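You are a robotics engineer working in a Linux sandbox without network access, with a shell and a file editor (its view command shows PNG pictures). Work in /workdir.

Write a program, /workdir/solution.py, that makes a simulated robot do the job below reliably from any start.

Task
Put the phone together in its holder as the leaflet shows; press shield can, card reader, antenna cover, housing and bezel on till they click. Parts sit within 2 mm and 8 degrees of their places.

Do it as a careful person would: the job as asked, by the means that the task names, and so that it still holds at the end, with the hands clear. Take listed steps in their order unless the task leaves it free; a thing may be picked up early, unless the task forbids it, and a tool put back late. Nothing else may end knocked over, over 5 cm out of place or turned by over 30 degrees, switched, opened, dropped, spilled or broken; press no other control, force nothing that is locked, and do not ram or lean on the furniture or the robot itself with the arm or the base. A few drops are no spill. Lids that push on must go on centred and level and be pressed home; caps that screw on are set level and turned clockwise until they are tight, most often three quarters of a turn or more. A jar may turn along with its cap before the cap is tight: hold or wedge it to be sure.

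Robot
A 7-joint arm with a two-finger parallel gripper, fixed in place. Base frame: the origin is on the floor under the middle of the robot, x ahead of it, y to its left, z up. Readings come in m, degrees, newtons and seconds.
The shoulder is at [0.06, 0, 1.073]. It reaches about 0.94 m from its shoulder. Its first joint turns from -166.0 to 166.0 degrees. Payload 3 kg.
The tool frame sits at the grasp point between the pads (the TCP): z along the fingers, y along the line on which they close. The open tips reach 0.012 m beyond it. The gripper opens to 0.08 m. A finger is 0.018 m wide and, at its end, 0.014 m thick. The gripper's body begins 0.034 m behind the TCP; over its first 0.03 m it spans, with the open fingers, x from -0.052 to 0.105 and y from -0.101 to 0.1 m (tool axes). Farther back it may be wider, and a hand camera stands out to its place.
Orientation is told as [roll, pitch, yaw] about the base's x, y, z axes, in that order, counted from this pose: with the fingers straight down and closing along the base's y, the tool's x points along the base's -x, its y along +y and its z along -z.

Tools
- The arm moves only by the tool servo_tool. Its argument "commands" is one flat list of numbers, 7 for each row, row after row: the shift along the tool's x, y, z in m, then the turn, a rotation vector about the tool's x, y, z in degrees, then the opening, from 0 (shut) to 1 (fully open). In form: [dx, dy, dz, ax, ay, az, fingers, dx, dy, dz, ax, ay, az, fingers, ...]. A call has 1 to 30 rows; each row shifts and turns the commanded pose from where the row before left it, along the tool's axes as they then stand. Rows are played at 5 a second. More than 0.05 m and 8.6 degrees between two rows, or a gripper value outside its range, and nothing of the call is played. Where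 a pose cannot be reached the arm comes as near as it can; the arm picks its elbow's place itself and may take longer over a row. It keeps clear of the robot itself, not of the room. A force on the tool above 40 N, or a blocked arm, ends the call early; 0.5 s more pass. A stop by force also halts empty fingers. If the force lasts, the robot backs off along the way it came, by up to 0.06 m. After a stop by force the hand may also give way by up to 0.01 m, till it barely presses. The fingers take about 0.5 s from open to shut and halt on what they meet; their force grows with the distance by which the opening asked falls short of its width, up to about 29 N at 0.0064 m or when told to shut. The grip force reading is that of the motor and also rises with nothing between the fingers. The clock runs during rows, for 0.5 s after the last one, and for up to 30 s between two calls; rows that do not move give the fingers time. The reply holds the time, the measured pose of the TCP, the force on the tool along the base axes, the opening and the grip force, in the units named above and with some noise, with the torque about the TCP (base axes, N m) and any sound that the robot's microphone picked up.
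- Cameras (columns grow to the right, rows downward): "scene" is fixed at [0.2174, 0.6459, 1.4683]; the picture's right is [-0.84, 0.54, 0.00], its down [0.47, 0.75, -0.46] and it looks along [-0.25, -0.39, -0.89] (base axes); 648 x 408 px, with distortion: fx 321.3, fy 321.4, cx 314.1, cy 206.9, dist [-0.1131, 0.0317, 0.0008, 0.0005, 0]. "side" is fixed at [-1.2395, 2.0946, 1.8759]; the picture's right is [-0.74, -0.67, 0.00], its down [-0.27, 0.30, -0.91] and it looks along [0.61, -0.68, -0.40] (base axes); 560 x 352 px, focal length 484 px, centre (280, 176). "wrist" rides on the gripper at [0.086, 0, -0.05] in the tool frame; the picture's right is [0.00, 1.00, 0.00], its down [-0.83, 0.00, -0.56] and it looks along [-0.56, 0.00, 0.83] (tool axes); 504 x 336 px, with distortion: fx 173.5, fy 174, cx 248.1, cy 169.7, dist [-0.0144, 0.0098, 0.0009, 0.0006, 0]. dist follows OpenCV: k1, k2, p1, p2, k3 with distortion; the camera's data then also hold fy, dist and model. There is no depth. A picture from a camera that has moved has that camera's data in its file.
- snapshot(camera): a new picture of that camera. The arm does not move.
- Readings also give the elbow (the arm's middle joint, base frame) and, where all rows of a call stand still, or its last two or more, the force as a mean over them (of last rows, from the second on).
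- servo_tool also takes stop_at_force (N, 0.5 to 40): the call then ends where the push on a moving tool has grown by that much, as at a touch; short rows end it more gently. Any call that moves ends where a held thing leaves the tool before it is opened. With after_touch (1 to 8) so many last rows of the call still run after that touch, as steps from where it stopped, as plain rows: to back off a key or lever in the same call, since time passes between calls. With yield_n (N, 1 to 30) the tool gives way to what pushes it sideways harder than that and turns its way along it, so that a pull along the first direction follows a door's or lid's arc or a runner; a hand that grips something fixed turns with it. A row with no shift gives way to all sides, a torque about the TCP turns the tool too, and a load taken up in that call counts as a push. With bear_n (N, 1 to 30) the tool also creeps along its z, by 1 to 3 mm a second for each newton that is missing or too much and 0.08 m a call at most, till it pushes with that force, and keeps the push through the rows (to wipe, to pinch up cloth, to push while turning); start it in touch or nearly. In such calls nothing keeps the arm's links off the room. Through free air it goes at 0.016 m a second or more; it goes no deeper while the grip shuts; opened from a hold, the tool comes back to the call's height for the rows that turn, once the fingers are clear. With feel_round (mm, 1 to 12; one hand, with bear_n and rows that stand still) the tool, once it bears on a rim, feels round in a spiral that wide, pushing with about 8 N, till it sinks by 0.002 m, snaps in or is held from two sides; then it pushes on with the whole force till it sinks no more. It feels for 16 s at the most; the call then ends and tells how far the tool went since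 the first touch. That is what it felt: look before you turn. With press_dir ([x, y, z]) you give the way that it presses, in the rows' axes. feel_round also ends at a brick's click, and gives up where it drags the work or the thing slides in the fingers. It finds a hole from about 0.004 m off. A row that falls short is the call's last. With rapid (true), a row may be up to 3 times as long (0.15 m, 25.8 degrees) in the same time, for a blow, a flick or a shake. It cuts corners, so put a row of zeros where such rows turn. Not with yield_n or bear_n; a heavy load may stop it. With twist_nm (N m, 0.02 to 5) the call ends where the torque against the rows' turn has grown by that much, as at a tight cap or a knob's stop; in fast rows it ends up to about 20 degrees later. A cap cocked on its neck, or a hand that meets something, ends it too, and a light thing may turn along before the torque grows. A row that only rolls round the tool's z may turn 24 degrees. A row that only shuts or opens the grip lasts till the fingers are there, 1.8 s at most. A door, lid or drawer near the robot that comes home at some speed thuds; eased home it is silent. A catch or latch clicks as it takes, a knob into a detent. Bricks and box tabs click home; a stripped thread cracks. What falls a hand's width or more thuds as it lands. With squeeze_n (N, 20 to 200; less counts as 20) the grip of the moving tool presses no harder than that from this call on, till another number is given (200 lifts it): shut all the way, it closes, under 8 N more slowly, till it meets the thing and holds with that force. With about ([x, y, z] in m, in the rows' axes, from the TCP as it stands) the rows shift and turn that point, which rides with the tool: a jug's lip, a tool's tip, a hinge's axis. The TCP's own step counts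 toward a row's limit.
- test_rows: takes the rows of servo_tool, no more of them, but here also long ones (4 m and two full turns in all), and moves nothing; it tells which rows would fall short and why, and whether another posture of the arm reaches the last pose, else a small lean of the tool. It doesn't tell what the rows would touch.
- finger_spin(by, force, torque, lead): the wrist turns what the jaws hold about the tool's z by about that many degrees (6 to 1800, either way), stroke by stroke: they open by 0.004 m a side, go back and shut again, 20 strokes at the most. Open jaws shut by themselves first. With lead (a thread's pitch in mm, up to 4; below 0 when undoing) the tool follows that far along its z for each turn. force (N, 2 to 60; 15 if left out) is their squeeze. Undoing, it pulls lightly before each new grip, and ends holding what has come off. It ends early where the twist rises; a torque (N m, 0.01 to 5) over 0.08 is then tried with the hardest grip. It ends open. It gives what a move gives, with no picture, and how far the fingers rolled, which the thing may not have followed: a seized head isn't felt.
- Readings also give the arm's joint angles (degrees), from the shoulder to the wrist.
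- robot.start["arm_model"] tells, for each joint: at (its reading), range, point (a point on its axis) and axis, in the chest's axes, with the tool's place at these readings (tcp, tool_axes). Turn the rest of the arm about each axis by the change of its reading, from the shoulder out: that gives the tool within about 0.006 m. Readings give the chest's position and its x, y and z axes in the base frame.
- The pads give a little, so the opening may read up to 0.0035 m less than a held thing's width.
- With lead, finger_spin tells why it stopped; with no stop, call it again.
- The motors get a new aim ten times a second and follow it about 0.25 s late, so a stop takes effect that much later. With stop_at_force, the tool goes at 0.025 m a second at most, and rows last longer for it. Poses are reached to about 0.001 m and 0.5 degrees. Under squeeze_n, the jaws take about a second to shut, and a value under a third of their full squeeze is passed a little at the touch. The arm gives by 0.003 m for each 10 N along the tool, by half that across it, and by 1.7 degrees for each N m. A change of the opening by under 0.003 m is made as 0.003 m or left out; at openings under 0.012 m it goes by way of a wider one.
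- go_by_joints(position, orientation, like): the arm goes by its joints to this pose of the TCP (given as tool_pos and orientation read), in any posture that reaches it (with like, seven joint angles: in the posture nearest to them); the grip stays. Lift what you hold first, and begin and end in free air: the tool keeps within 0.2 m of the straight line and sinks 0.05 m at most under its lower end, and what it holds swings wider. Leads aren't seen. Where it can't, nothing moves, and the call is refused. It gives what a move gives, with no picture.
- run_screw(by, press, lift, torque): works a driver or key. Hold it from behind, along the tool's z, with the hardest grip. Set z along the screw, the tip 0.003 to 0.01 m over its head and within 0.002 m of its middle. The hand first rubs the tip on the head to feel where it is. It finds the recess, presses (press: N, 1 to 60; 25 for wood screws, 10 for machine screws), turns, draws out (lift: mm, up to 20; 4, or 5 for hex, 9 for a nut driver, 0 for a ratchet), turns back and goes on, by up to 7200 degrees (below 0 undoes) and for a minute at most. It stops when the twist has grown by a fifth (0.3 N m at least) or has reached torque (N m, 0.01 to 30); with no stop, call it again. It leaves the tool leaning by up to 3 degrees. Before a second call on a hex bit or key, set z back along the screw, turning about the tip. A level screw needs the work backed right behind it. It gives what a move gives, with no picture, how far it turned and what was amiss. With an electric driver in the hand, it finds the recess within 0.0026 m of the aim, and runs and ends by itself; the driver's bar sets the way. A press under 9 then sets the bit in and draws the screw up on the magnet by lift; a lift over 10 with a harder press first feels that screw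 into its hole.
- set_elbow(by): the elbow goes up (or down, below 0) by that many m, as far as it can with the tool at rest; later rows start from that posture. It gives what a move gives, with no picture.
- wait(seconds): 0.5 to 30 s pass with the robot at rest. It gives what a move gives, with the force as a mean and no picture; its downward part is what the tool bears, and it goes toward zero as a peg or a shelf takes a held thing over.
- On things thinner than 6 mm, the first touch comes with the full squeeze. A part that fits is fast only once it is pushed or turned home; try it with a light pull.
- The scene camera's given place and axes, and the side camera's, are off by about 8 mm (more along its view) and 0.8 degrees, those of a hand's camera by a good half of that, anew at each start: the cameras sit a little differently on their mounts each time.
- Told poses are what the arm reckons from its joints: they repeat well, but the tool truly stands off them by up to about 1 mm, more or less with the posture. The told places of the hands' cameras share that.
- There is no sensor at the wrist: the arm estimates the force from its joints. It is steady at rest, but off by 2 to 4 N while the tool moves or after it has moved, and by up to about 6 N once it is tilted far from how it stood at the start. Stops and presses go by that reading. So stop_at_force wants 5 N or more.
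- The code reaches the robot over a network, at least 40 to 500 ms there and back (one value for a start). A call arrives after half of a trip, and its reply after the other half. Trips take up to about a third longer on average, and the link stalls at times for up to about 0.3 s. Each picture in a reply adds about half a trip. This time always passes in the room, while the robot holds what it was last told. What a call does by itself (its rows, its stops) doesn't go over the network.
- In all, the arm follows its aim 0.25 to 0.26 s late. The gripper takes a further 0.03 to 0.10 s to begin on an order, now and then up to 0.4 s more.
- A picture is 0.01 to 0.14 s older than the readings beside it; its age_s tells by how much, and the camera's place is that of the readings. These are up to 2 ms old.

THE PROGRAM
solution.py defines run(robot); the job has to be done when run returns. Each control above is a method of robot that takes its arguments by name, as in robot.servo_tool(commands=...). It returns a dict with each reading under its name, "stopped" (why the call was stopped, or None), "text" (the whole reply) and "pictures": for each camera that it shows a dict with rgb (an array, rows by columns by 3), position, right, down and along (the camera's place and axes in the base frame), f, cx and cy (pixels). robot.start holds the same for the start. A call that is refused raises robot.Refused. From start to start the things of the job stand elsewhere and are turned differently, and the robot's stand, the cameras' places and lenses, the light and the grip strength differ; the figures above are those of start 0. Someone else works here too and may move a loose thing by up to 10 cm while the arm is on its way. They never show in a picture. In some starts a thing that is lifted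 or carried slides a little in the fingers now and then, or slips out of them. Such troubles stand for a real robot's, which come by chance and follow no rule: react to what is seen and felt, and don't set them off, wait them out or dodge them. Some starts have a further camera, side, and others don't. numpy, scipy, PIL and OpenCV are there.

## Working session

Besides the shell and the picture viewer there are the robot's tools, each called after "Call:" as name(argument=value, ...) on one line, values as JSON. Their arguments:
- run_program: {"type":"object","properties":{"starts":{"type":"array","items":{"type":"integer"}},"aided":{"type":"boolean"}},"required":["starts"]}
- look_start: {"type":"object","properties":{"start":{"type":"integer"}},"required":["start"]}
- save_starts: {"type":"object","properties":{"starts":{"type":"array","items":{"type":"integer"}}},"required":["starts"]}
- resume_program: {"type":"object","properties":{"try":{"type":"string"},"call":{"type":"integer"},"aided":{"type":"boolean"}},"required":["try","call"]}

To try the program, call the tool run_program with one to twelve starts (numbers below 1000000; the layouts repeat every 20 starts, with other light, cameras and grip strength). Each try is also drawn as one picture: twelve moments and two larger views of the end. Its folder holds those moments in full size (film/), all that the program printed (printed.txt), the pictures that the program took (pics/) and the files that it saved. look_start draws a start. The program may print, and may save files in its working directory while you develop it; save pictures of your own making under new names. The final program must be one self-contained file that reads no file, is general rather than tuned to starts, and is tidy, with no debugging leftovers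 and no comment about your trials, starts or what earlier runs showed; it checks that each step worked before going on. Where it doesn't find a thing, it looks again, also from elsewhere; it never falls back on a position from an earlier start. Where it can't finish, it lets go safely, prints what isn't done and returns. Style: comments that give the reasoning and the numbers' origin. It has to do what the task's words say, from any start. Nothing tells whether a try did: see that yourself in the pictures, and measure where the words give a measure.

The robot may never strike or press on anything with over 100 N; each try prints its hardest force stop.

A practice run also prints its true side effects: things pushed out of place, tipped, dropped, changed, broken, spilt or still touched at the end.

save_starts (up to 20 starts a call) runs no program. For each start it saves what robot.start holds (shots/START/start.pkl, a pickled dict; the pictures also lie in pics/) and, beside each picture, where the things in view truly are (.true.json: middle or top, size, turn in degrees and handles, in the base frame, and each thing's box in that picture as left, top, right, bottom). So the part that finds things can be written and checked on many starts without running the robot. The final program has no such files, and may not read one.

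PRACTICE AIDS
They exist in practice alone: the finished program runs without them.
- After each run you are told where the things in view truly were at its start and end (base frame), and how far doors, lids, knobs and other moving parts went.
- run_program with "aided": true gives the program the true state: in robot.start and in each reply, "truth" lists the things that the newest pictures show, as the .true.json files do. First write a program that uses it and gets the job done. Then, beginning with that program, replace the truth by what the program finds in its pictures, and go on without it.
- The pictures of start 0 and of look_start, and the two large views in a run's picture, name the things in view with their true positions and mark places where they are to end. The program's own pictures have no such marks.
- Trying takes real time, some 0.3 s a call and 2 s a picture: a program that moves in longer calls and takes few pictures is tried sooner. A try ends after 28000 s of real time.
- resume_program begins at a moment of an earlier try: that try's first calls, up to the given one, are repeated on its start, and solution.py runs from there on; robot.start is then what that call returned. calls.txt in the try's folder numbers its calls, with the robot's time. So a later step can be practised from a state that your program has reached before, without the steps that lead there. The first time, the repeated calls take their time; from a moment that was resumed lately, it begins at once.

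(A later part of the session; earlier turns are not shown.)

View /workdir/v/a.png

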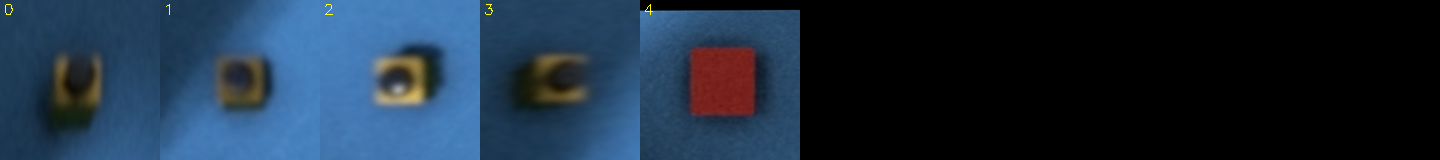

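```bash
cd /workdir; ls; cat build.sh; cat src/a_head.py; cat src/b_vision.py
```

```text
base.py
build.sh
cal1.py
cal2.npy
cal2.py
cal20.pkl
cal20b.pkl
cal3.py
cal4.py
cal5.npy
data.py
ex1.py
ex2.py
ex3.py
ex4.py
ex5.py
ex6.py
f1.py
geo.py
k1.py
l1.py
lay.py
mkexp.py
o0
o1
o1.py
o2.py
pics
refine.py
runs
sheet.py
shots
show.py
show2.py
show3.py
solution.py
src
start0
summ.py
sv0.pkl
sv1.pkl
t1.py
t10.py
t11.py
t2.py
t3.py
t4.py
t5.py
t6.py
t7.py
t8.py
t9.py
v
vis0.py
x1.py
zoom.py
#!/bin/bash
cd /workdir
cat src/a_head.py src/b_vision.py src/b_survey.py src/c_arm.py src/d_plan.py src/e_job.py > /tmp/all.py
if [ "$1" = final ]; then grep -v '^ *dbg(' /tmp/all.py > solution.py; else cat /tmp/all.py src/dev.py $1 > solution.py; fi
python -c "import ast;ast.parse(open('/workdir/solution.py').read())"; wc -l solution.py
"""Assemble the phone in its holder, step by step as the leaflet shows.

The hand camera is calibrated on the phone frame's gold dots, the loose parts are
found by their outlines and markings, and each is gripped, lowered by touch into
its place, checked and, where the task says so, pressed till it clicks.

Units are mm, degrees and newtons. A pose is (x, y, z of the underside, yaw).
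"""
import itertools
from dataclasses import dataclass

import cv2
import numpy as np
from scipy.optimize import least_squares
from scipy.spatial.transform import Rotation

UP = np.array([0.0, 0.0, 1.0])
DOWN = np.diag([-1.0, 1.0, -1.0])  # the tool's axes at roll = pitch = yaw = 0

# ---------------------------------------------------------------- the things
# Sizes were measured in rectified pictures of the hand camera, heights by touch.
# They are given in the phone frame's axes: origin in its middle, y to the cameras.
MAT, MAT_THICKNESS = (460, 240), 7
PLATE, PLATE_TOP = (96, 176), 18  # the holder's base plate, centred on the mat
DECK = 27.0  # the floor of the frame's pockets, above the mat
RIBS = 2.6  # the pockets' walls, above the deck
PHONE = (60, 130)
GOLD_DOTS = np.array([[x, y, DECK] for x in (-25.6, 25.6) for y in (19, -37)])

# Typical colours in the hand camera; only their differences within a part count.
SILVER, WHITE, GREY, BLACK = (125, 124, 120), (185, 182, 176), (85, 85, 85), (42, 42, 44)
GOLD, ORANGE, RED = (140, 115, 55), (160, 84, 42), (138, 49, 46)
GREEN, BLUE, NAVY = (40, 93, 63), (44, 75, 125), (31, 32, 42)


@dataclass(frozen=True)
class Patch:
    """A level rectangle with rounded corners, or a disc, seen on top of a thing."""
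    x: float
    y: float
    width: float
    length: float
    z: float
    colour: tuple = GREY
    radius: float = 0.6


def disc(x, diameter, z, colour, y=0):
    return Patch(x, y, diameter, diameter, z, colour, diameter / 2)


@dataclass(frozen=True)
class Part:
    name: str
    patches: tuple  # the outline first, then the markings from below upward
    period: int  # it looks the same after a turn by this much
    seat: tuple  # its middle in the frame, and its underside above the deck
    axis: int  # the fingers close along its x (0) or y (1): there they have room at the seat
    tip: float  # fingertips above its underside: just clear of the ribs round its seat
    shifts: tuple = (0,)  # where the fingers may sit along its other axis, best first
    clicks: bool = False

    @property
    def size(self):
        return np.array([self.patches[0].width, self.patches[0].length])

    @property
    def radius(self):
        return np.hypot(*self.size) / 2

    @property
    def height(self):
        return max(patch.z for patch in self.patches)


PARTS = (
    Part("small camera", (Patch(0, 0, 11, 11, 5.9, GOLD), disc(0, 8, 8, BLACK)),
         90, (-1.2, 52.5, 0), 1, 2.6, (0, 2.5, -2.5)),
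    Part("main camera", (Patch(0, 0, 14, 14, 5.8, SILVER), disc(0, 10.4, 8, BLACK)),
         90, (-16.5, 52.5, 0), 1, 2.6, (0, -2.5)),
    Part("earpiece", (Patch(0, 0, 16, 10, 6, WHITE), Patch(0, 0, 11.6, 5.6, 6, GREY)),
         180, (15.6, 52.5, 0), 1, 2.6, (0, 3)),
    Part("charging port", (Patch(0, 0, 12, 18, 5, BLUE), Patch(0, -5, 9, 8, 5, SILVER),
                           Patch(0, 5.2, 7.2, 3.2, 5, GOLD)),
         360, (4.6, -48.5, 0), 1, 2.3, (0, 3, -3)),
    Part("loudspeaker", (Patch(0, 0, 20, 18, 5.5, BLACK), Patch(0, 0, 15.3, 12.3, 5.5, SILVER)),
         180, (-14, -48.5, 0), 1, 2.5, (0, -3)),
    Part("haptic motor", (Patch(0, 0, 9, 18, 5.5, ORANGE), Patch(0, 0, 5.2, 12, 5.5, SILVER)),
         180, (17.7, -48.5, 0), 1, 2.5, (3.5,)),
    Part("antenna cover", (Patch(0, 0, 48, 18, 4, GREY),
                           *(Patch(half * x, half * y, width, length, 4, GOLD, 0) for half in (1, -1)
                             for x, y, width, length in ((10.8, -4.2, 18.4, 1.3), (10.9, 4.2, 14, 1.3),
                                                         (2.3, -2.1, 1.3, 3), (17.4, 2.1, 1.3, 3)))),
         180, (0, -48.5, 5.5), 1, 0.8, (0, 5, -5), True),
    Part("main board", (Patch(0, 0, 50, 22, 3.6, GREEN), Patch(-10, 0, 23.4, 15.6, 6.2, SILVER, 1.5),
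                        Patch(-13, 0, 11.8, 11.8, 6.2, BLACK), Patch(-2.6, 0, 5.8, 8.8, 6.2, BLACK)),
         360, (0, 31.5, 0), 0, 1.3, (0, -3)),
    Part("shield can", (Patch(0, 0, 27, 19, 4.4, SILVER),
                        *(disc(x, 1.4, 4.4, GREY, y) for x in (-9, -3, 3, 9) for y in (-5, 5))),
         180, (-10, 31.5, 3.8), 0, 1.1, (0, -3), True),
    Part("card reader", (Patch(0, 0, 16, 17, 4.2, RED), Patch(0, 0, 11.4, 12.4, 4.2, SILVER)),
         180, (14.5, 31.5, 3.8), 1, 1.1, (0, 2.5), True),
    Part("pouch battery", (Patch(0, 0, 48, 52, 7.5, BLACK), Patch(0, 21.2, 44.2, 6, 7.5, GOLD),
                           Patch(0, -15.5, 27, 7.8, 7.5, WHITE)),
         360, (0, -9, 0), 0, 2.8, (0, 6, -6)),
    Part("back housing", (Patch(0, 0, 60, 130, 14, ORANGE, 10), Patch(-8.5, 52.5, 29.5, 14.3, 14, NAVY)),
         360, (0, 0, -2.3), 0, 3.0, (0, 10, -10), True),
    Part("camera bezel", (Patch(0, 0, 35, 20, 5.6, BLACK, 4),
                          disc(-7.3, 13, 5.6, SILVER), disc(-7.3, 10.8, 5.6, NAVY),
                          disc(7.7, 9.6, 5.6, SILVER), disc(7.7, 7.6, 5.6, NAVY)),
         360, (-8.5, 52.5, 10.3), 1, 1.4, (0, 5, -5), True),
)

# The mat, the plate and the frame's two big pockets (painted 1 mm inside their ribs).
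HOLDER = (Patch(0, 0, *MAT, 0, radius=15), Patch(0, 0, *PLATE, PLATE_TOP, radius=6),
          Patch(0, 31.5, 48, 20, DECK), Patch(0, -9, 46, 50, DECK))

# The leaflet is 420 wide and leans back; its orange drawings of the phone are given as
# (x, distance up the sheet, half width, half length, slant) from the middle of its foot.
LEAFLET_HALF_WIDTH, LEAFLET_LEAN = 210, 29
LEAFLET_DRAWINGS = ((-27, 49, 17, 31, -25), (125, 44, 15, 29, 0), (151, 133, 13, 25, -22),
                    (-150, 25, 30, 12, 0))


# ---------------------------------------------------------------- geometry
def spin(degrees):
    """The turn about the vertical."""
    c, s = np.cos(np.radians(degrees)), np.sin(np.radians(degrees))
    return np.array([[c, -s, 0], [s, c, 0], [0, 0, 1.0]])


def wrap(degrees, period=360):
    return (degrees + period / 2) % period - period / 2


def placed(points, poses):
    """A thing's own points in the base frame; with many poses, one set for each."""
    points, poses = np.asarray(points, float), np.asarray(poses, float)
    poses = poses.reshape(poses.shape[:-1] + (1,) * (points.ndim - 1) + (4,))
    c, s = np.cos(np.radians(poses[..., 3])), np.sin(np.radians(poses[..., 3]))
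    x, y, z = np.moveaxis(points, -1, 0)
    return np.stack([c * x - s * y, s * x + c * y, z + 0 * c], -1) + poses[..., :3]


def local(points, pose):
    """Points of the base frame in a thing's own axes."""
    return (points - pose[:3]) @ spin(pose[3])


def lattice(*ranges):
    return np.stack(np.meshgrid(*ranges, indexing="ij"), -1).reshape(-1, len(ranges))


# ---------------------------------------------------------------- pictures
class View:
    """A picture together with the place and axes of its camera."""

    def __init__(self, picture):
        self.picture = picture
        self.rgb = picture["rgb"].astype(np.float32)
        smooth = cv2.GaussianBlur(self.rgb, (0, 0), 0.6)
        self.du, self.dv = cv2.Scharr(smooth, -1, 1, 0) / 32, cv2.Scharr(smooth, -1, 0, 1) / 32
        self.position = np.array(picture["position"]) * 1000
        self.axes = np.array([picture["right"], picture["down"], picture["along"]], float)
        self.last_row = len(self.rgb) - 2

    def project(self, points):
        """Pixels (column, row), by OpenCV's lens model."""
        lens = self.picture
        x, y, depth = np.moveaxis((points - self.position) @ self.axes.T, -1, 0)
        # Far outside the picture the model folds back, so such rays are held at its rim.
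        x, y = (np.clip(a / np.maximum(depth, 1e-3), -1.7, 1.7) for a in (x, y))
        k1, k2, p1, p2, k3 = lens.get("dist", np.zeros(5))
        r2 = x * x + y * y
        gain = 1 + r2 * (k1 + r2 * (k2 + r2 * k3))
        u = x * gain + 2 * p1 * x * y + p2 * (r2 + 2 * x * x)
        v = y * gain + 2 * p2 * x * y + p1 * (r2 + 2 * y * y)
        return np.stack([u * lens["f"] + lens["cx"], v * lens.get("fy", lens["f"]) + lens["cy"]], -1)

    def shows(self, points):
        u, v = np.moveaxis(self.project(points), -1, 0)
        return (u > 1) & (u < self.rgb.shape[1] - 2) & (v > 1) & (v < self.last_row)

    def sample(self, image, points):
        """An image of this view's size, read where the points appear."""
        pixels = self.project(points).astype(np.float32)
        values = cv2.remap(image, pixels.reshape(len(pixels), -1, 2), None, cv2.INTER_CUBIC)
        return values.reshape(pixels.shape[:-1] + image.shape[2:])

    def sharpness(self, points):
        """Pixels per mm of a level surface at these points (root of the area's scale)."""
        rays = points - self.position
        depth = np.maximum(rays @ self.axes[2], 1)
        return self.picture["f"] * np.sqrt(np.abs(rays[..., 2]) / depth ** 3)


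class HandView(View):
    """A picture of the hand camera, placed from the tool's readings.

    The camera's own told place is offset against the told TCP, and it is the TCP
    that has to get there. The mount is 3 shifts and 3 turns off the nominal one.
    """
    PLACE = np.array([86.0, 0, -50])
    AXES = np.array([[0, 1, 0], [-0.829, 0, -0.5592], [-0.5592, 0, 0.829]])
    FINGER_EDGE = np.array([11.0, 0, 14])  # tool axes: 2 mm outside the tips' near edge

    def __init__(self, picture, tcp, tool_axes, mount):
        super().__init__(picture)
        self.tcp, self.tool_axes = tcp, tool_axes
        self.remount(mount)

    def remount(self, mount):
        self.position = self.tcp + self.tool_axes @ (self.PLACE + mount[:3])
        self.axes = Rotation.from_rotvec(mount[3:6], degrees=True).as_matrix() @ self.AXES @ self.tool_axes.T
        self.last_row = self.project(self.tcp + self.tool_axes @ self.FINGER_EDGE)[1]
        return self

    def gold_dot(self, point, reach):
        """The pixel of the gold dot (2.5 across) within reach of this point, or None."""
        u, v = self.project(point).astype(int)
        scale = self.sharpness(point)
        half = int(reach * scale) + 2
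        if min(u, v) < half or u + half >= self.rgb.shape[1] or v > self.last_row - 3:
            return None
        red, green, blue = np.moveaxis(self.rgb[v - half:v + half + 1, u - half:u + half + 1], -1, 0)
        yellow = (red + green) / 2 - blue
        yellow -= np.median(yellow)
        smooth = cv2.GaussianBlur(yellow, (0, 0), 1)
        if smooth.max() < 8:  # twice what grain gives on the grey frame
            return None
        rows, columns = np.indices(yellow.shape)
        row, column = np.unravel_index(smooth.argmax(), smooth.shape)
        weight = np.clip(yellow - smooth.max() / 4, 0, None)
        weight *= np.hypot(rows - row, columns - column) < 2 * scale + 2
        return np.array([u + (weight * columns).sum() / weight.sum(), v + (weight * rows).sum() / weight.sum()]) - half


def outline(patches, piece=3.0):
    """The patches' edges as short pieces of four points each, and their directions."""
    along = (np.arange(4) + 0.5) / 4
    points, directions = [], []
    for patch in patches:
        if patch.radius * 2 == patch.width:
            count = 8 if patch.width > piece else 3
            angle = 2 * np.pi / count * (np.arange(count)[:, None] + along)
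            way = np.stack([np.cos(angle), np.sin(angle), 0 * angle], -1)
            points.append(way * patch.radius + (patch.x, patch.y, patch.z))
            directions.append(np.cross(UP, way))
            continue
        for side in range(4):
            span, across = (patch.width, patch.length)[::-1 if side % 2 else 1]
            span -= 2 * patch.radius
            if span < 2:
                continue
            count = max(1, round(span / piece))
            run = ((np.arange(count)[:, None, None] + along[:, None]) / count - 0.5) * span
            way, inward = spin(90 * side).T[:2]
            points.append(run * way - inward * across / 2 + (patch.x, patch.y, patch.z))
            directions.append(np.broadcast_to(way, points[-1].shape))
    return np.concatenate(points), np.concatenate(directions)


def edge_score(view, edges, poses):
    """How well the picture's edges follow these, for each of some nearby poses.

    The colour step across each piece counts with either sign, as glare can turn it
    round, and by its logarithm, so that one hard shadow cannot outvote faint edges.
    """
    points, directions = edges
    middle = poses.mean(0)
    way = view.project(placed(points + directions / 10, middle)) - view.project(placed(points, middle))
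    way /= np.linalg.norm(way, axis=-1, keepdims=True) + 1e-9
    spots = placed(points, poses)
    step = view.sample(view.du, spots) * way[..., 1:] - view.sample(view.dv, spots) * way[..., :1]
    return np.log1p(np.linalg.norm(step.mean(-2), axis=-1) / 4).mean(-1)


def climb(score, pose, reach, step, rounds=4):
    """The best pose within reach: tried all over in steps, then in ever finer ones."""
    pose, reach, step = (np.array(a, float) for a in (pose, reach, step))
    for _ in range(rounds):
        tries = pose + lattice(*(np.arange(-n, n + 1) * s for n, s in zip(np.round(reach / step), step)))
        scores = np.concatenate([score(some) for some in np.array_split(tries, len(tries) // 400 + 1)])
        pose, reach, step = tries[scores.argmax()], step * (reach > 0), step / 2
    return pose, scores.max()


def fit_edges(views, edges, pose, reach, turn, rise=0):
    """The pose near this one at which the edges fit best, and their score."""
    pixel = 1 / max(view.sharpness(pose[:3]) for view in views)  # an edge's peak is about this wide
    radius = np.abs(edges[0][..., :2]).max()
    return climb(lambda poses: np.mean([edge_score(view, edges, poses) for view in views], 0), pose,
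                 (reach, reach, rise, turn), (pixel, pixel, 2 * pixel, min(3, np.degrees(pixel / radius))))


def find_mat(views):
    """The mat's rough pose, from where the pictures show its blue; None if they don't."""
    cell = 12.0
    xs = np.arange(-1100, 1101, cell)
    ring = lattice(*[np.arange(-25, 26) * cell] * 2, [0])
    masks = []
    for view in views:
        red, green, blue = np.moveaxis(view.rgb, -1, 0)
        # The mat has (B - R) / (B + R) near 0.45; the room's dark blue is much dimmer.
        masks.append(np.float32((blue - red > 0.22 * (blue + red)) & (green > red) & (blue > 50)))
    best, pose = 0, None
    for z in np.arange(600, 961, 15.0):  # from a low table to a high bench
        points = lattice(xs, xs, [z]).reshape(len(xs), len(xs), 3)
        votes = sum((view.sample(mask, points) - 0.3) * view.shows(points) for view, mask in zip(views, masks))
        for yaw in range(0, 180, 6):
            own = np.abs(ring @ spin(yaw))[:, :2] * 2
            on_mat, near, on_plate = ((own < size).all(1) for size in (MAT, np.add(MAT, 80), PLATE))
            kernel = 2.0 * on_mat - near - 2.0 * on_plate
            fit = cv2.filter2D(votes.astype(np.float32), -1, kernel.reshape(51, 51) / on_mat.sum())
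            if fit.max() > best:
                best, pose = fit.max(), np.r_[points.reshape(-1, 3)[fit.argmax()], yaw]
    return pose, best


def find_leaflet(views, mat):
    """The pose of the leaflet's foot beyond the mat, and how well its drawings show."""
    rim = np.array([[x, y, 0] for x in (-1, 0, 1) for y in (-1, -0.5, 0, 0.5, 1) if max(abs(x), abs(y)) == 1])
    inside, outside = (np.concatenate([(rim * (w + grow, h + grow, 0)) @ spin(slant).T + (x, y, 0)
                                       for x, y, w, h, slant in LEAFLET_DRAWINGS]) for grow in (-5, 6))
    tilt = Rotation.from_euler("x", 90 - LEAFLET_LEAN, degrees=True)
    inside, outside = tilt.apply(inside), tilt.apply(outside)
    masks = [np.float32(view.rgb[..., 0] > 1.6 * view.rgb[..., 2] + 10) for view in views]

    def in_base(poses):
        return np.c_[placed(poses[:, :3], mat), poses[:, 3] + mat[3]]

    def score(poses):
        return np.mean([view.sample(mask, placed(inside, in_base(poses)))
                        - view.sample(mask, placed(outside, in_base(poses)))
                        for view, mask in zip(views, masks)], (0, 2))

    pose, fit = climb(score, (0, 220, -MAT_THICKNESS, 0), (250, 110, 0, 25), (8, 8, 1, 3), 3)
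    return in_base(pose[None])[0], fit


def calibrate(views, mount, frame):
    """Mount and frame pose that explain the gold dots in all views; and the fit's quality.

    Views from several headings tell the two apart. The frame's height is taken as given.
    """
    def dots(x):
        return placed(GOLD_DOTS, (x[6], x[7], frame[2], x[8]))

    def misses(x):
        return np.concatenate([view.remount(x).project(dots(x)[i]) - pixel for view, i, pixel in seen])

    x = np.r_[mount, frame[[0, 1, 3]]]
    for reach in (12, 4):
        seen = [(view, i, view.remount(x).gold_dot(dot, reach)) for view in views for i, dot in enumerate(dots(x))]
        seen = [sighting for sighting in seen if sighting[2] is not None]
        if len(seen) < 12:
            return mount, frame, 0
        x = least_squares(misses, x, loss="soft_l1", f_scale=0.3).x
    good = (np.hypot(*misses(x).reshape(-1, 2).T) < 1).sum()
    return x[:6], np.array([x[6], x[7], frame[2], x[8]]), good
```

```bash
cd /workdir; cat src/b_survey.py; cat src/c_arm.py
```

```text
def swatches(patches):
    """Points spread over the patches and the mat round them; their colours and weights."""
    body = patches[0]
    patches = (Patch(0, 0, body.width + 5, body.length + 5, body.z, BLUE),) + patches
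    step = max(0.6, body.length / 40)
    points = lattice(*(np.arange(-n, n + 1) * step for n in (patches[0].width // (2 * step),
                                                             patches[0].length // (2 * step))))
    owner = np.full(len(points), -1)
    for i, patch in enumerate(patches):
        beyond = np.abs(points - (patch.x, patch.y)) - (patch.width / 2, patch.length / 2) + patch.radius
        distance = np.hypot(*np.maximum(beyond, 0).T) + np.minimum(beyond.max(1), 0) - patch.radius
        owner[distance < 0.5] = -1  # blurred with the neighbour
        owner[distance < -0.4] = i
    points, owner = points[owner >= 0], owner[owner >= 0]
    weights = np.where(owner == 0, 0.5, 1) / np.bincount(owner)[owner]
    return (np.c_[points, [patches[i].z for i in owner]], np.array([patches[i].colour for i in owner], float),
            weights / weights.sum())


def colour_score(view, swatch, pose):
    """Correlation of seen and known colours: blind to shade (a factor) and glare (an offset)."""
    points, known, weights = swatch
    seen = view.sample(view.rgb, placed(points[None], pose))[0]
    seen, known = ((c - (weights @ c).mean()) * np.sqrt(weights)[:, None] for c in (seen, known))
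    return (seen * known).sum() / (np.linalg.norm(seen) * np.linalg.norm(known) + 1e-9)


def overlap(part, pose, other, other_pose):
    """Whether the middle of either part lies on the other."""
    return ((np.abs(local(other_pose[:3], pose)[:2]) < part.size / 2 + 3).all()
            or (np.abs(local(pose[:3], other_pose)[:2]) < other.size / 2 + 3).all())


class Survey:
    """A level rectangle, seen in some views, in which to search for parts."""
    LIKENESS = 0.6  # of edges times colours: parts reach 0.8 to 2.5, bare mat under 0.3

    def __init__(self, views, frame, middle, half_size):
        self.views, self.frame, self.levels = views, frame, {}
        xs, ys = (np.arange(-half, half + 1.0) for half in np.round(half_size))
        self.points = placed(lattice(xs, ys, [0]).reshape(len(xs), len(ys), 3), np.r_[middle, frame[3]])

    def visible(self, view, points):
        """Which of these points the view shows past the holder."""
        clear = view.shows(points)
        eye, points = local(view.position, self.frame), local(points, self.frame)
        for size, top in ((PLATE, PLATE_TOP), (PHONE, DECK)):
            for z in (points[..., 2:], top):
                passing = points + (eye - points) * (z - points[..., 2:]) / (eye[2] - points[..., 2:])
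                clear &= (np.abs(passing[..., :2]) * 2 > size).any(-1) | (points[..., 2] > top)
        return clear

    def level(self, z):
        """A map of the edges at this height: strength times (cos, sin) of twice their angle."""
        if z not in self.levels:
            points = self.points + UP * z
            total, weights = 0, 1e-3
            for view in self.views:
                above = view.sample(view.rgb, points)
                dx, dy = cv2.Scharr(above, -1, 0, 1) / 32, cv2.Scharr(above, -1, 1, 0) / 32
                power = (dx * dx + dy * dy).sum(-1) + 1e-6
                edges = np.stack([(dx * dx - dy * dy).sum(-1), 2 * (dx * dy).sum(-1)], -1)
                weight = view.sharpness(points) ** 4 * self.visible(view, points)
                total = total + edges * (weight * np.log1p(np.sqrt(power) / 4) / power)[..., None]
                weights = weights + weight
            self.levels[z] = (total / weights[..., None]).astype(np.float32)
        return self.levels[z]

    def peaks(self, part, cell, count=4):
        """The poses at which the part's edges match the map best, on a grid of this many mm."""
        points, directions = (a.reshape(-1, 3) for a in outline(part.patches))
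        edges = cv2.blur(self.level(round(np.median(points[:, 2]) / 2) * 2), (2 * cell - 1,) * 2)[::cell, ::cell]
        best, yaws = np.zeros((2, *edges.shape[:2]), np.float32)
        radius = int(part.radius / cell) + 2
        edges = np.pad(edges, ((radius,) * 2, (radius,) * 2, (0, 0)))
        # The step moves the far corner by 1.4 cells.
        for yaw in np.linspace(0, part.period, int(part.period * radius / 80), endpoint=False):
            angle = 2 * (np.arctan2(directions[:, 1], directions[:, 0]) + np.radians(yaw + 90))
            cells = np.round(points @ spin(yaw).T / cell).astype(int) + radius
            kernel = np.zeros((2 * radius + 1, 2 * radius + 1, 2), np.float32)
            np.add.at(kernel, (cells[:, 0], cells[:, 1]), np.c_[np.cos(angle), np.sin(angle)] / len(points))
            match = cv2.matchTemplate(edges, kernel, cv2.TM_CCORR)
            yaws[match > best] = yaw
            best = np.maximum(best, match)
        for _ in range(count):
            i, j = np.unravel_index(best.argmax(), best.shape)
            yield np.r_[self.points[i * cell, j * cell], self.frame[3] + yaws[i, j]]
            cv2.circle(best, (int(j), int(i)), 6 // cell, 0, -1)

    def judge(self, part, pose, reach):
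        """The part's best pose near this one, and how much it looks like the part there."""
        edges, swatch = outline(part.patches), swatches(part.patches)
        share = [self.visible(view, placed(edges[0], pose)).mean() ** 4 * view.sharpness(pose[:3]) for view in self.views]
        views = [self.views[i] for i in np.argsort(share)[::-1][:3] if share[i] > 0.6 * max(share)]
        if not views:
            return pose, 0
        # Edges alone hardly tell a part from itself turned round, so the colours have a say.
        turns = range(0, part.period, 90 if np.ptp(part.size) < 5 else 180)
        fits = [fit_edges(views, edges, pose + (0, 0, 0, turn), reach, np.degrees(reach / part.radius)) for turn in turns]
        return max(((pose, sharp * np.mean([colour_score(view, swatch, pose) for view in views])) for pose, sharp in fits),
                   key=lambda fit: fit[1])

    def find(self, parts, known):
        """The poses of those parts that show. Best likenesses are dealt first, and no place twice."""
        guesses = []
        for part in parts:
            cell = 1 if part.radius < 25 else 2
            guesses += [(part, *self.judge(part, pose, 1.2 * cell)) for pose in self.peaks(part, cell)]
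        found = {}
        for part, pose, likeness in sorted(guesses, key=lambda guess: -guess[2]):
            taken = any(overlap(part, pose, *other) for other in {**known, **found}.items())
            if likeness > self.LIKENESS and part not in found and not taken:
                found[part] = pose
                dbg('found', part, pose, likeness)
        return found


# ---------------------------------------------------------------- the arm
TIPS = 12.1  # the fingertips lie this far beyond the TCP


class Trouble(Exception):
    """A step went otherwise than planned: time to look again."""


def attitude(heading, lean=0):
    """The tool's axes: the camera faces the heading, and a lean raises the camera's side."""
    return spin(heading) @ DOWN @ Rotation.from_euler("y", lean, degrees=True).as_matrix()


class Arm:
    """Moves are reckoned from the measured pose, so each makes up for the last one's lag."""

    def __init__(self, robot):
        self.robot, start = robot, robot.start
        self.shoulder = 1000 * (start["chest position"] + start["arm_model"]["point"][1] @ np.array(start["chest axes"]))
        self.opening, self.snaps = 80, 0
        self.read(start)

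    def read(self, reply):
        self.tcp = np.array(reply["tool_pos"]) * 1000
        self.axes = Rotation.from_euler("xyz", reply["orientation"], degrees=True).as_matrix() @ DOWN
        self.heading = self.unwound(self.tcp, np.degrees(np.arctan2(-self.axes[0, 1], self.axes[1, 1])))
        self.lean = np.degrees(np.arcsin(self.axes[2, 0]))
        self.width = reply["grip_width"] * 1000
        self.push = reply["wrist_force"][2]
        self.snaps += "snap" in reply["text"].partition("heard:")[2].partition("\n")[0]

    def bearing(self, point):
        x, y = point[:2] - self.shoulder[:2]
        return np.degrees(np.arctan2(y, x))

    def unwound(self, tcp, heading):
        """The heading, counted the way that the last joint can turn (-119 to 209 off the bearing)."""
        middle = self.bearing(tcp) + 45
        return middle + wrap(heading - middle)

    def turnable(self, tcp, heading):
        """The nearest heading within that joint's range; at its ends the elbow helps out."""
        return np.clip(self.unwound(tcp, heading), self.bearing(tcp) - 118, self.bearing(tcp) + 200)

    def reaches(self, tcp, heading, lean=0):
        """The wrist lies 207 behind the TCP and 88 nearer; upper arm and forearm span 719."""
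        along, out = attitude(heading, lean)[:, 2], tcp - self.shoulder
        across = out - along * (out @ along)
        wrist = out - 207 * along - 88 * across / np.linalg.norm(across)
        return np.linalg.norm(wrist) < 708 and abs(wrap(self.turnable(tcp, heading) - heading)) < 0.01

    def play(self, rows, **options):
        """Plays rows of shift (mm) and turn; True where the touch that was asked for came."""
        for first in range(0, len(rows), 30):
            commands = [float(value) for row in rows[first:first + 30]
                        for value in (*np.divide(row[:3], 1000), *row[3:], np.clip(self.opening / 80, 0, 1))]
            reply = self.robot.servo_tool(commands=commands, **options)
            self.read(reply)
            if "as much as was asked" in (reply["stopped"] or ""):
                return True
            if reply["stopped"] or "out of reach" in reply["text"]:
                raise Trouble(reply["stopped"] or "the arm fell short")
        return False

    def move(self, tcp, heading=None, lean=0, step=40):
        """Straight to this place; without a heading the tool does not turn."""
        turn = np.zeros(2) if heading is None else np.array([self.unwound(tcp, heading) - self.heading, lean - self.lean])
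        count = int(max(np.linalg.norm(tcp - self.tcp) / step, np.abs(turn).sum() / 7.5)) + 1
        rows, axes = [], self.axes
        for share in np.arange(1, count + 1) / count:
            aim = axes if heading is None else attitude(*((self.heading, self.lean) + share * turn))
            rows.append([*(tcp - self.tcp) @ axes / count, *Rotation.from_matrix(axes.T @ aim).as_rotvec(degrees=True)])
            axes = aim
        self.play(rows + [[0] * 6])

    def rise(self, by, step=4):
        self.move(self.tcp + UP * by, step=step)

    def touch(self, expected, beyond=3, force=5):
        """Down till the tool touches, slowly near the TCP height expected; by how much it is higher."""
        fast = max(0, int((self.tcp[2] - expected - 4) / 2))
        slow = max(1, int((self.tcp[2] - expected + beyond - 2 * fast) / 0.5))
        self.play([[*-step * self.axes[2], 0, 0, 0] for step in [2] * fast + [0.5] * slow], stop_at_force=force)
        return self.tcp[2] - expected

    def grip(self, opening):
        """20 N is the least squeeze there is, and plenty for parts of a few grams."""
        self.opening = opening
        self.play([[0] * 6] * 3, squeeze_n=20)

    def press(self):
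        """From a touch, press harder till something snaps; the arm gives 0.3 mm per newton."""
        snaps, sunk = self.snaps, 0
        while self.snaps == snaps and self.push < 34 and sunk < 16:
            self.play([[*-0.5 * self.axes[2], 0, 0, 0]] * 3 + [[0] * 6])
            sunk += 1.5
        dbg('press', sunk, self.push)
        self.rise(sunk + 4)

    def view(self, mount):
        return HandView(self.robot.snapshot(camera="wrist")["pictures"]["wrist"], self.tcp, self.axes, mount)
```

```bash
cd /workdir; cat src/d_plan.py
```

```text
# ---------------------------------------------------------------- planning
def rim(x0, x1, y0, y1, z, step):
    """Points round a rectangle that lies across the tool."""
    points = lattice(np.linspace(x0, x1, int((x1 - x0) / step) + 2), np.linspace(y0, y1, int((y1 - y0) / step) + 2), [z])
    return points[np.isin(points[:, 0], (x0, x1)) | np.isin(points[:, 1], (y0, y1))]


# One finger, from its pad outward: 18 wide, 14 thick at the tip and 16 at 18 mm above it.
FINGER = np.concatenate([rim(-9, 9, 0, 14 + up / 9, TIPS - up, 3) for up in (0, 4, 8, 13, 17, 30, 44)])
BODY = np.concatenate([rim(-52, 45, -101, 101, -34, 10), rim(45, 105, -35, 35, -34, 10)])


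@dataclass(frozen=True)
class Grip:
    part: Part
    turn: float  # the heading, counted from the part's yaw: 0 and 180 close along its y
    shift: float  # of the fingers from the part's middle, along the heading
    lean: float
    gap: float  # between each open finger and the part

    @property
    def span(self):
        """The part's extent along the line on which the fingers close."""
        return self.part.size @ np.abs(spin(self.turn)[:2, 1])

    @property
    def opening(self):
        return self.span + 2 * self.gap

    def tool(self, pose):
        """TCP and heading with the fingers' lowest edge level with the part's underside."""
        heading = pose[3] + self.turn
        axes = attitude(heading, self.lean)
        # Leaning fingers hold with their low corner, so that goes near the part's middle.
        pad, corner = (axes @ (x * np.sign(self.lean), 0, TIPS) for x in (-7, -9))
        return pose[:3] + spin(heading)[:, 0] * self.shift - (pad[0], pad[1], corner[2]), heading


class Bench:
    """Where everything stands, and where that leaves room for the hand."""

    def __init__(self, arm, mat):
        self.arm = arm
        self.mat = mat  # its y points away from the robot
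        self.frame = mat.copy()  # the phone frame's middle and yaw, at the mat's height
        self.leaflet = np.r_[placed((0, 140, -MAT_THICKNESS), mat), mat[3]]  # as near as it can stand
        self.loose, self.fitted = {}, []

    def set_frame(self, frame):
        self.frame = frame
        self.mat = np.r_[frame[:3], self.mat[3] + wrap(frame[3] - self.mat[3], 180)]

    def seat(self, part):
        return np.r_[placed(np.add(part.seat, DECK * UP), self.frame), self.frame[3]]

    def leaflet_gap(self, points):
        x, y, z = np.moveaxis(local(points, self.leaflet), -1, 0)
        lean = np.radians(LEAFLET_LEAN)
        # 10 mm are kept in hand for what the leaflet's place may be off.
        return np.maximum(z * np.sin(lean) - y * np.cos(lean), np.abs(x) - LEAFLET_HALF_WIDTH) - 10

    def room(self, points, part=None):
        """For each point, the gap to the nearest thing other than this part and the mat."""
        boxes = [(self.frame, PLATE, PLATE_TOP), (self.frame, PHONE, DECK)]
        boxes += [(self.seat(other), other.size, other.height) for other in self.fitted]
        boxes += [(pose, other.size, other.height) for other, pose in self.loose.items() if other != part]
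        gaps = [self.leaflet_gap(points)]
        for pose, size, height in boxes:
            own = local(points, pose)
            beyond = np.c_[np.abs(own[:, :2]) - np.divide(size, 2), own[:, 2] - height]
            gaps.append(np.linalg.norm(np.maximum(beyond, 0), axis=1) + np.minimum(beyond.max(1), 0))
        return np.min(gaps, 0)

    def clearance(self, tcp, heading, lean=0, opening=0, part=None):
        """The hand's least gap to anything at this pose; below 0 where the arm cannot get there."""
        if not self.arm.reaches(tcp, heading, lean):
            return -99
        finger = FINGER + (0, opening / 2, 0)
        hand = tcp + np.concatenate([BODY, finger, finger * (1, -1, 1)]) @ attitude(heading, lean).T
        return min(self.room(hand, part).min(), hand[:len(BODY), 2].min() - self.mat[2])

    def open_spot(self, tcp):
        """The nearest place at this height where the upright hand can turn freely."""
        # The body's corners sweep a circle of 114 mm.
        rearward = spin(self.leaflet[3])[:, 1]
        while self.leaflet_gap(tcp + UP * 34 + rearward * 114) < 5:
            tcp = tcp - rearward * 3
        while not self.arm.reaches(tcp, self.arm.bearing(tcp)):
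            tcp = tcp - spin(self.arm.bearing(tcp))[:, 0] * 3
        return tcp

    def grip_room(self, grip, pose):
        return self.clearance(*grip.tool(pose), grip.lean, grip.opening, grip.part)

    def seat_rank(self, grip):
        """How well the part, held like this, can go straight into its place: 0 is best, None not at all."""
        part = grip.part
        shift = spin(grip.turn)[1 - part.axis, 0] * grip.shift
        if grip.lean or wrap(grip.turn - 90 * (1 - part.axis), 180) or shift not in part.shifts:
            return None
        return part.shifts.index(shift) if self.arm.reaches(*grip.tool(self.seat(part))) else None

    def best_grip(self, part, pose, failed=()):
        """The best grip and the pose (one of the part's look-alikes) that it counts from, or None.

        Best is one that leads straight into the seat; then square-on, upright, centred and
        roomy. A grip askew turns the part as it closes, which will do for putting it aside.
        """
        options = []
        for turn, lean, gap in itertools.product(range(0, 360, 15), (0, 12, -12, -20, 24, 30, 36), (4, 2)):
            askew = abs(wrap(turn, 90))
            # With the finger's middle over the part's end, half of the pad still holds.
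            end = 5 if askew else part.size[turn // 90 % 2] / 2
            for shift in {0, end / 2, -end / 2, end, -end, *part.shifts, *np.negative(part.shifts)}:
                grip = Grip(part, turn, shift, lean, gap)
                if grip.opening > 80 or grip in failed:
                    continue
                rank = self.seat_rank(grip)
                cost = (8 + 4 * abs(shift) / end if rank is None else rank) + askew / 4 + abs(lean) / 5 + 4 - gap
                for quarter in range(0, 360, part.period):
                    turning = abs(self.arm.unwound(pose, pose[3] + quarter + turn) - self.arm.heading)
                    options.append((cost + turning / 200, grip, pose + (0, 0, 0, quarter)))
        best, choice = np.inf, None
        for cost, grip, alike in sorted(options, key=lambda option: option[0]):
            if cost >= best:
                break
            room = self.grip_room(grip, alike)
            cost += 3 * max(0, 3.5 - room)
            if room > 1 and cost < best:
                best, choice = cost, (grip, alike)
        return choice

    def free_pose(self, grip):
        """Where the held part can be put down on the mat so as to be gripped well from there."""
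        part, radius = grip.part, grip.part.radius
        spots = lattice(*(np.arange(-half + radius + 10, half - radius - 9, 8) for half in np.divide(MAT, 2)), [0])
        spots = placed(spots, self.mat)
        # A finger and its gaps need 25 mm all round; with that much, nearer is better.
        merit = np.minimum(self.room(spots, part), radius + 25) - np.linalg.norm(spots - self.arm.tcp, axis=1) / 50
        merit -= [np.linalg.norm(self.open_spot(spot) - spot) for spot in spots]
        poses = [np.r_[spots[i], self.arm.heading - grip.turn + turn] for i in np.argsort(-merit)[:200:10]
                 for turn in sorted(range(-180, 180, 30), key=abs)]
        roomy = [pose for pose in poses if self.grip_room(grip, pose) > 3] or poses[:1]
        for pose in roomy[:30]:
            regrip = self.best_grip(part, pose)
            if regrip and self.seat_rank(regrip[0]) is not None:
                return pose
        return roomy[0]
```

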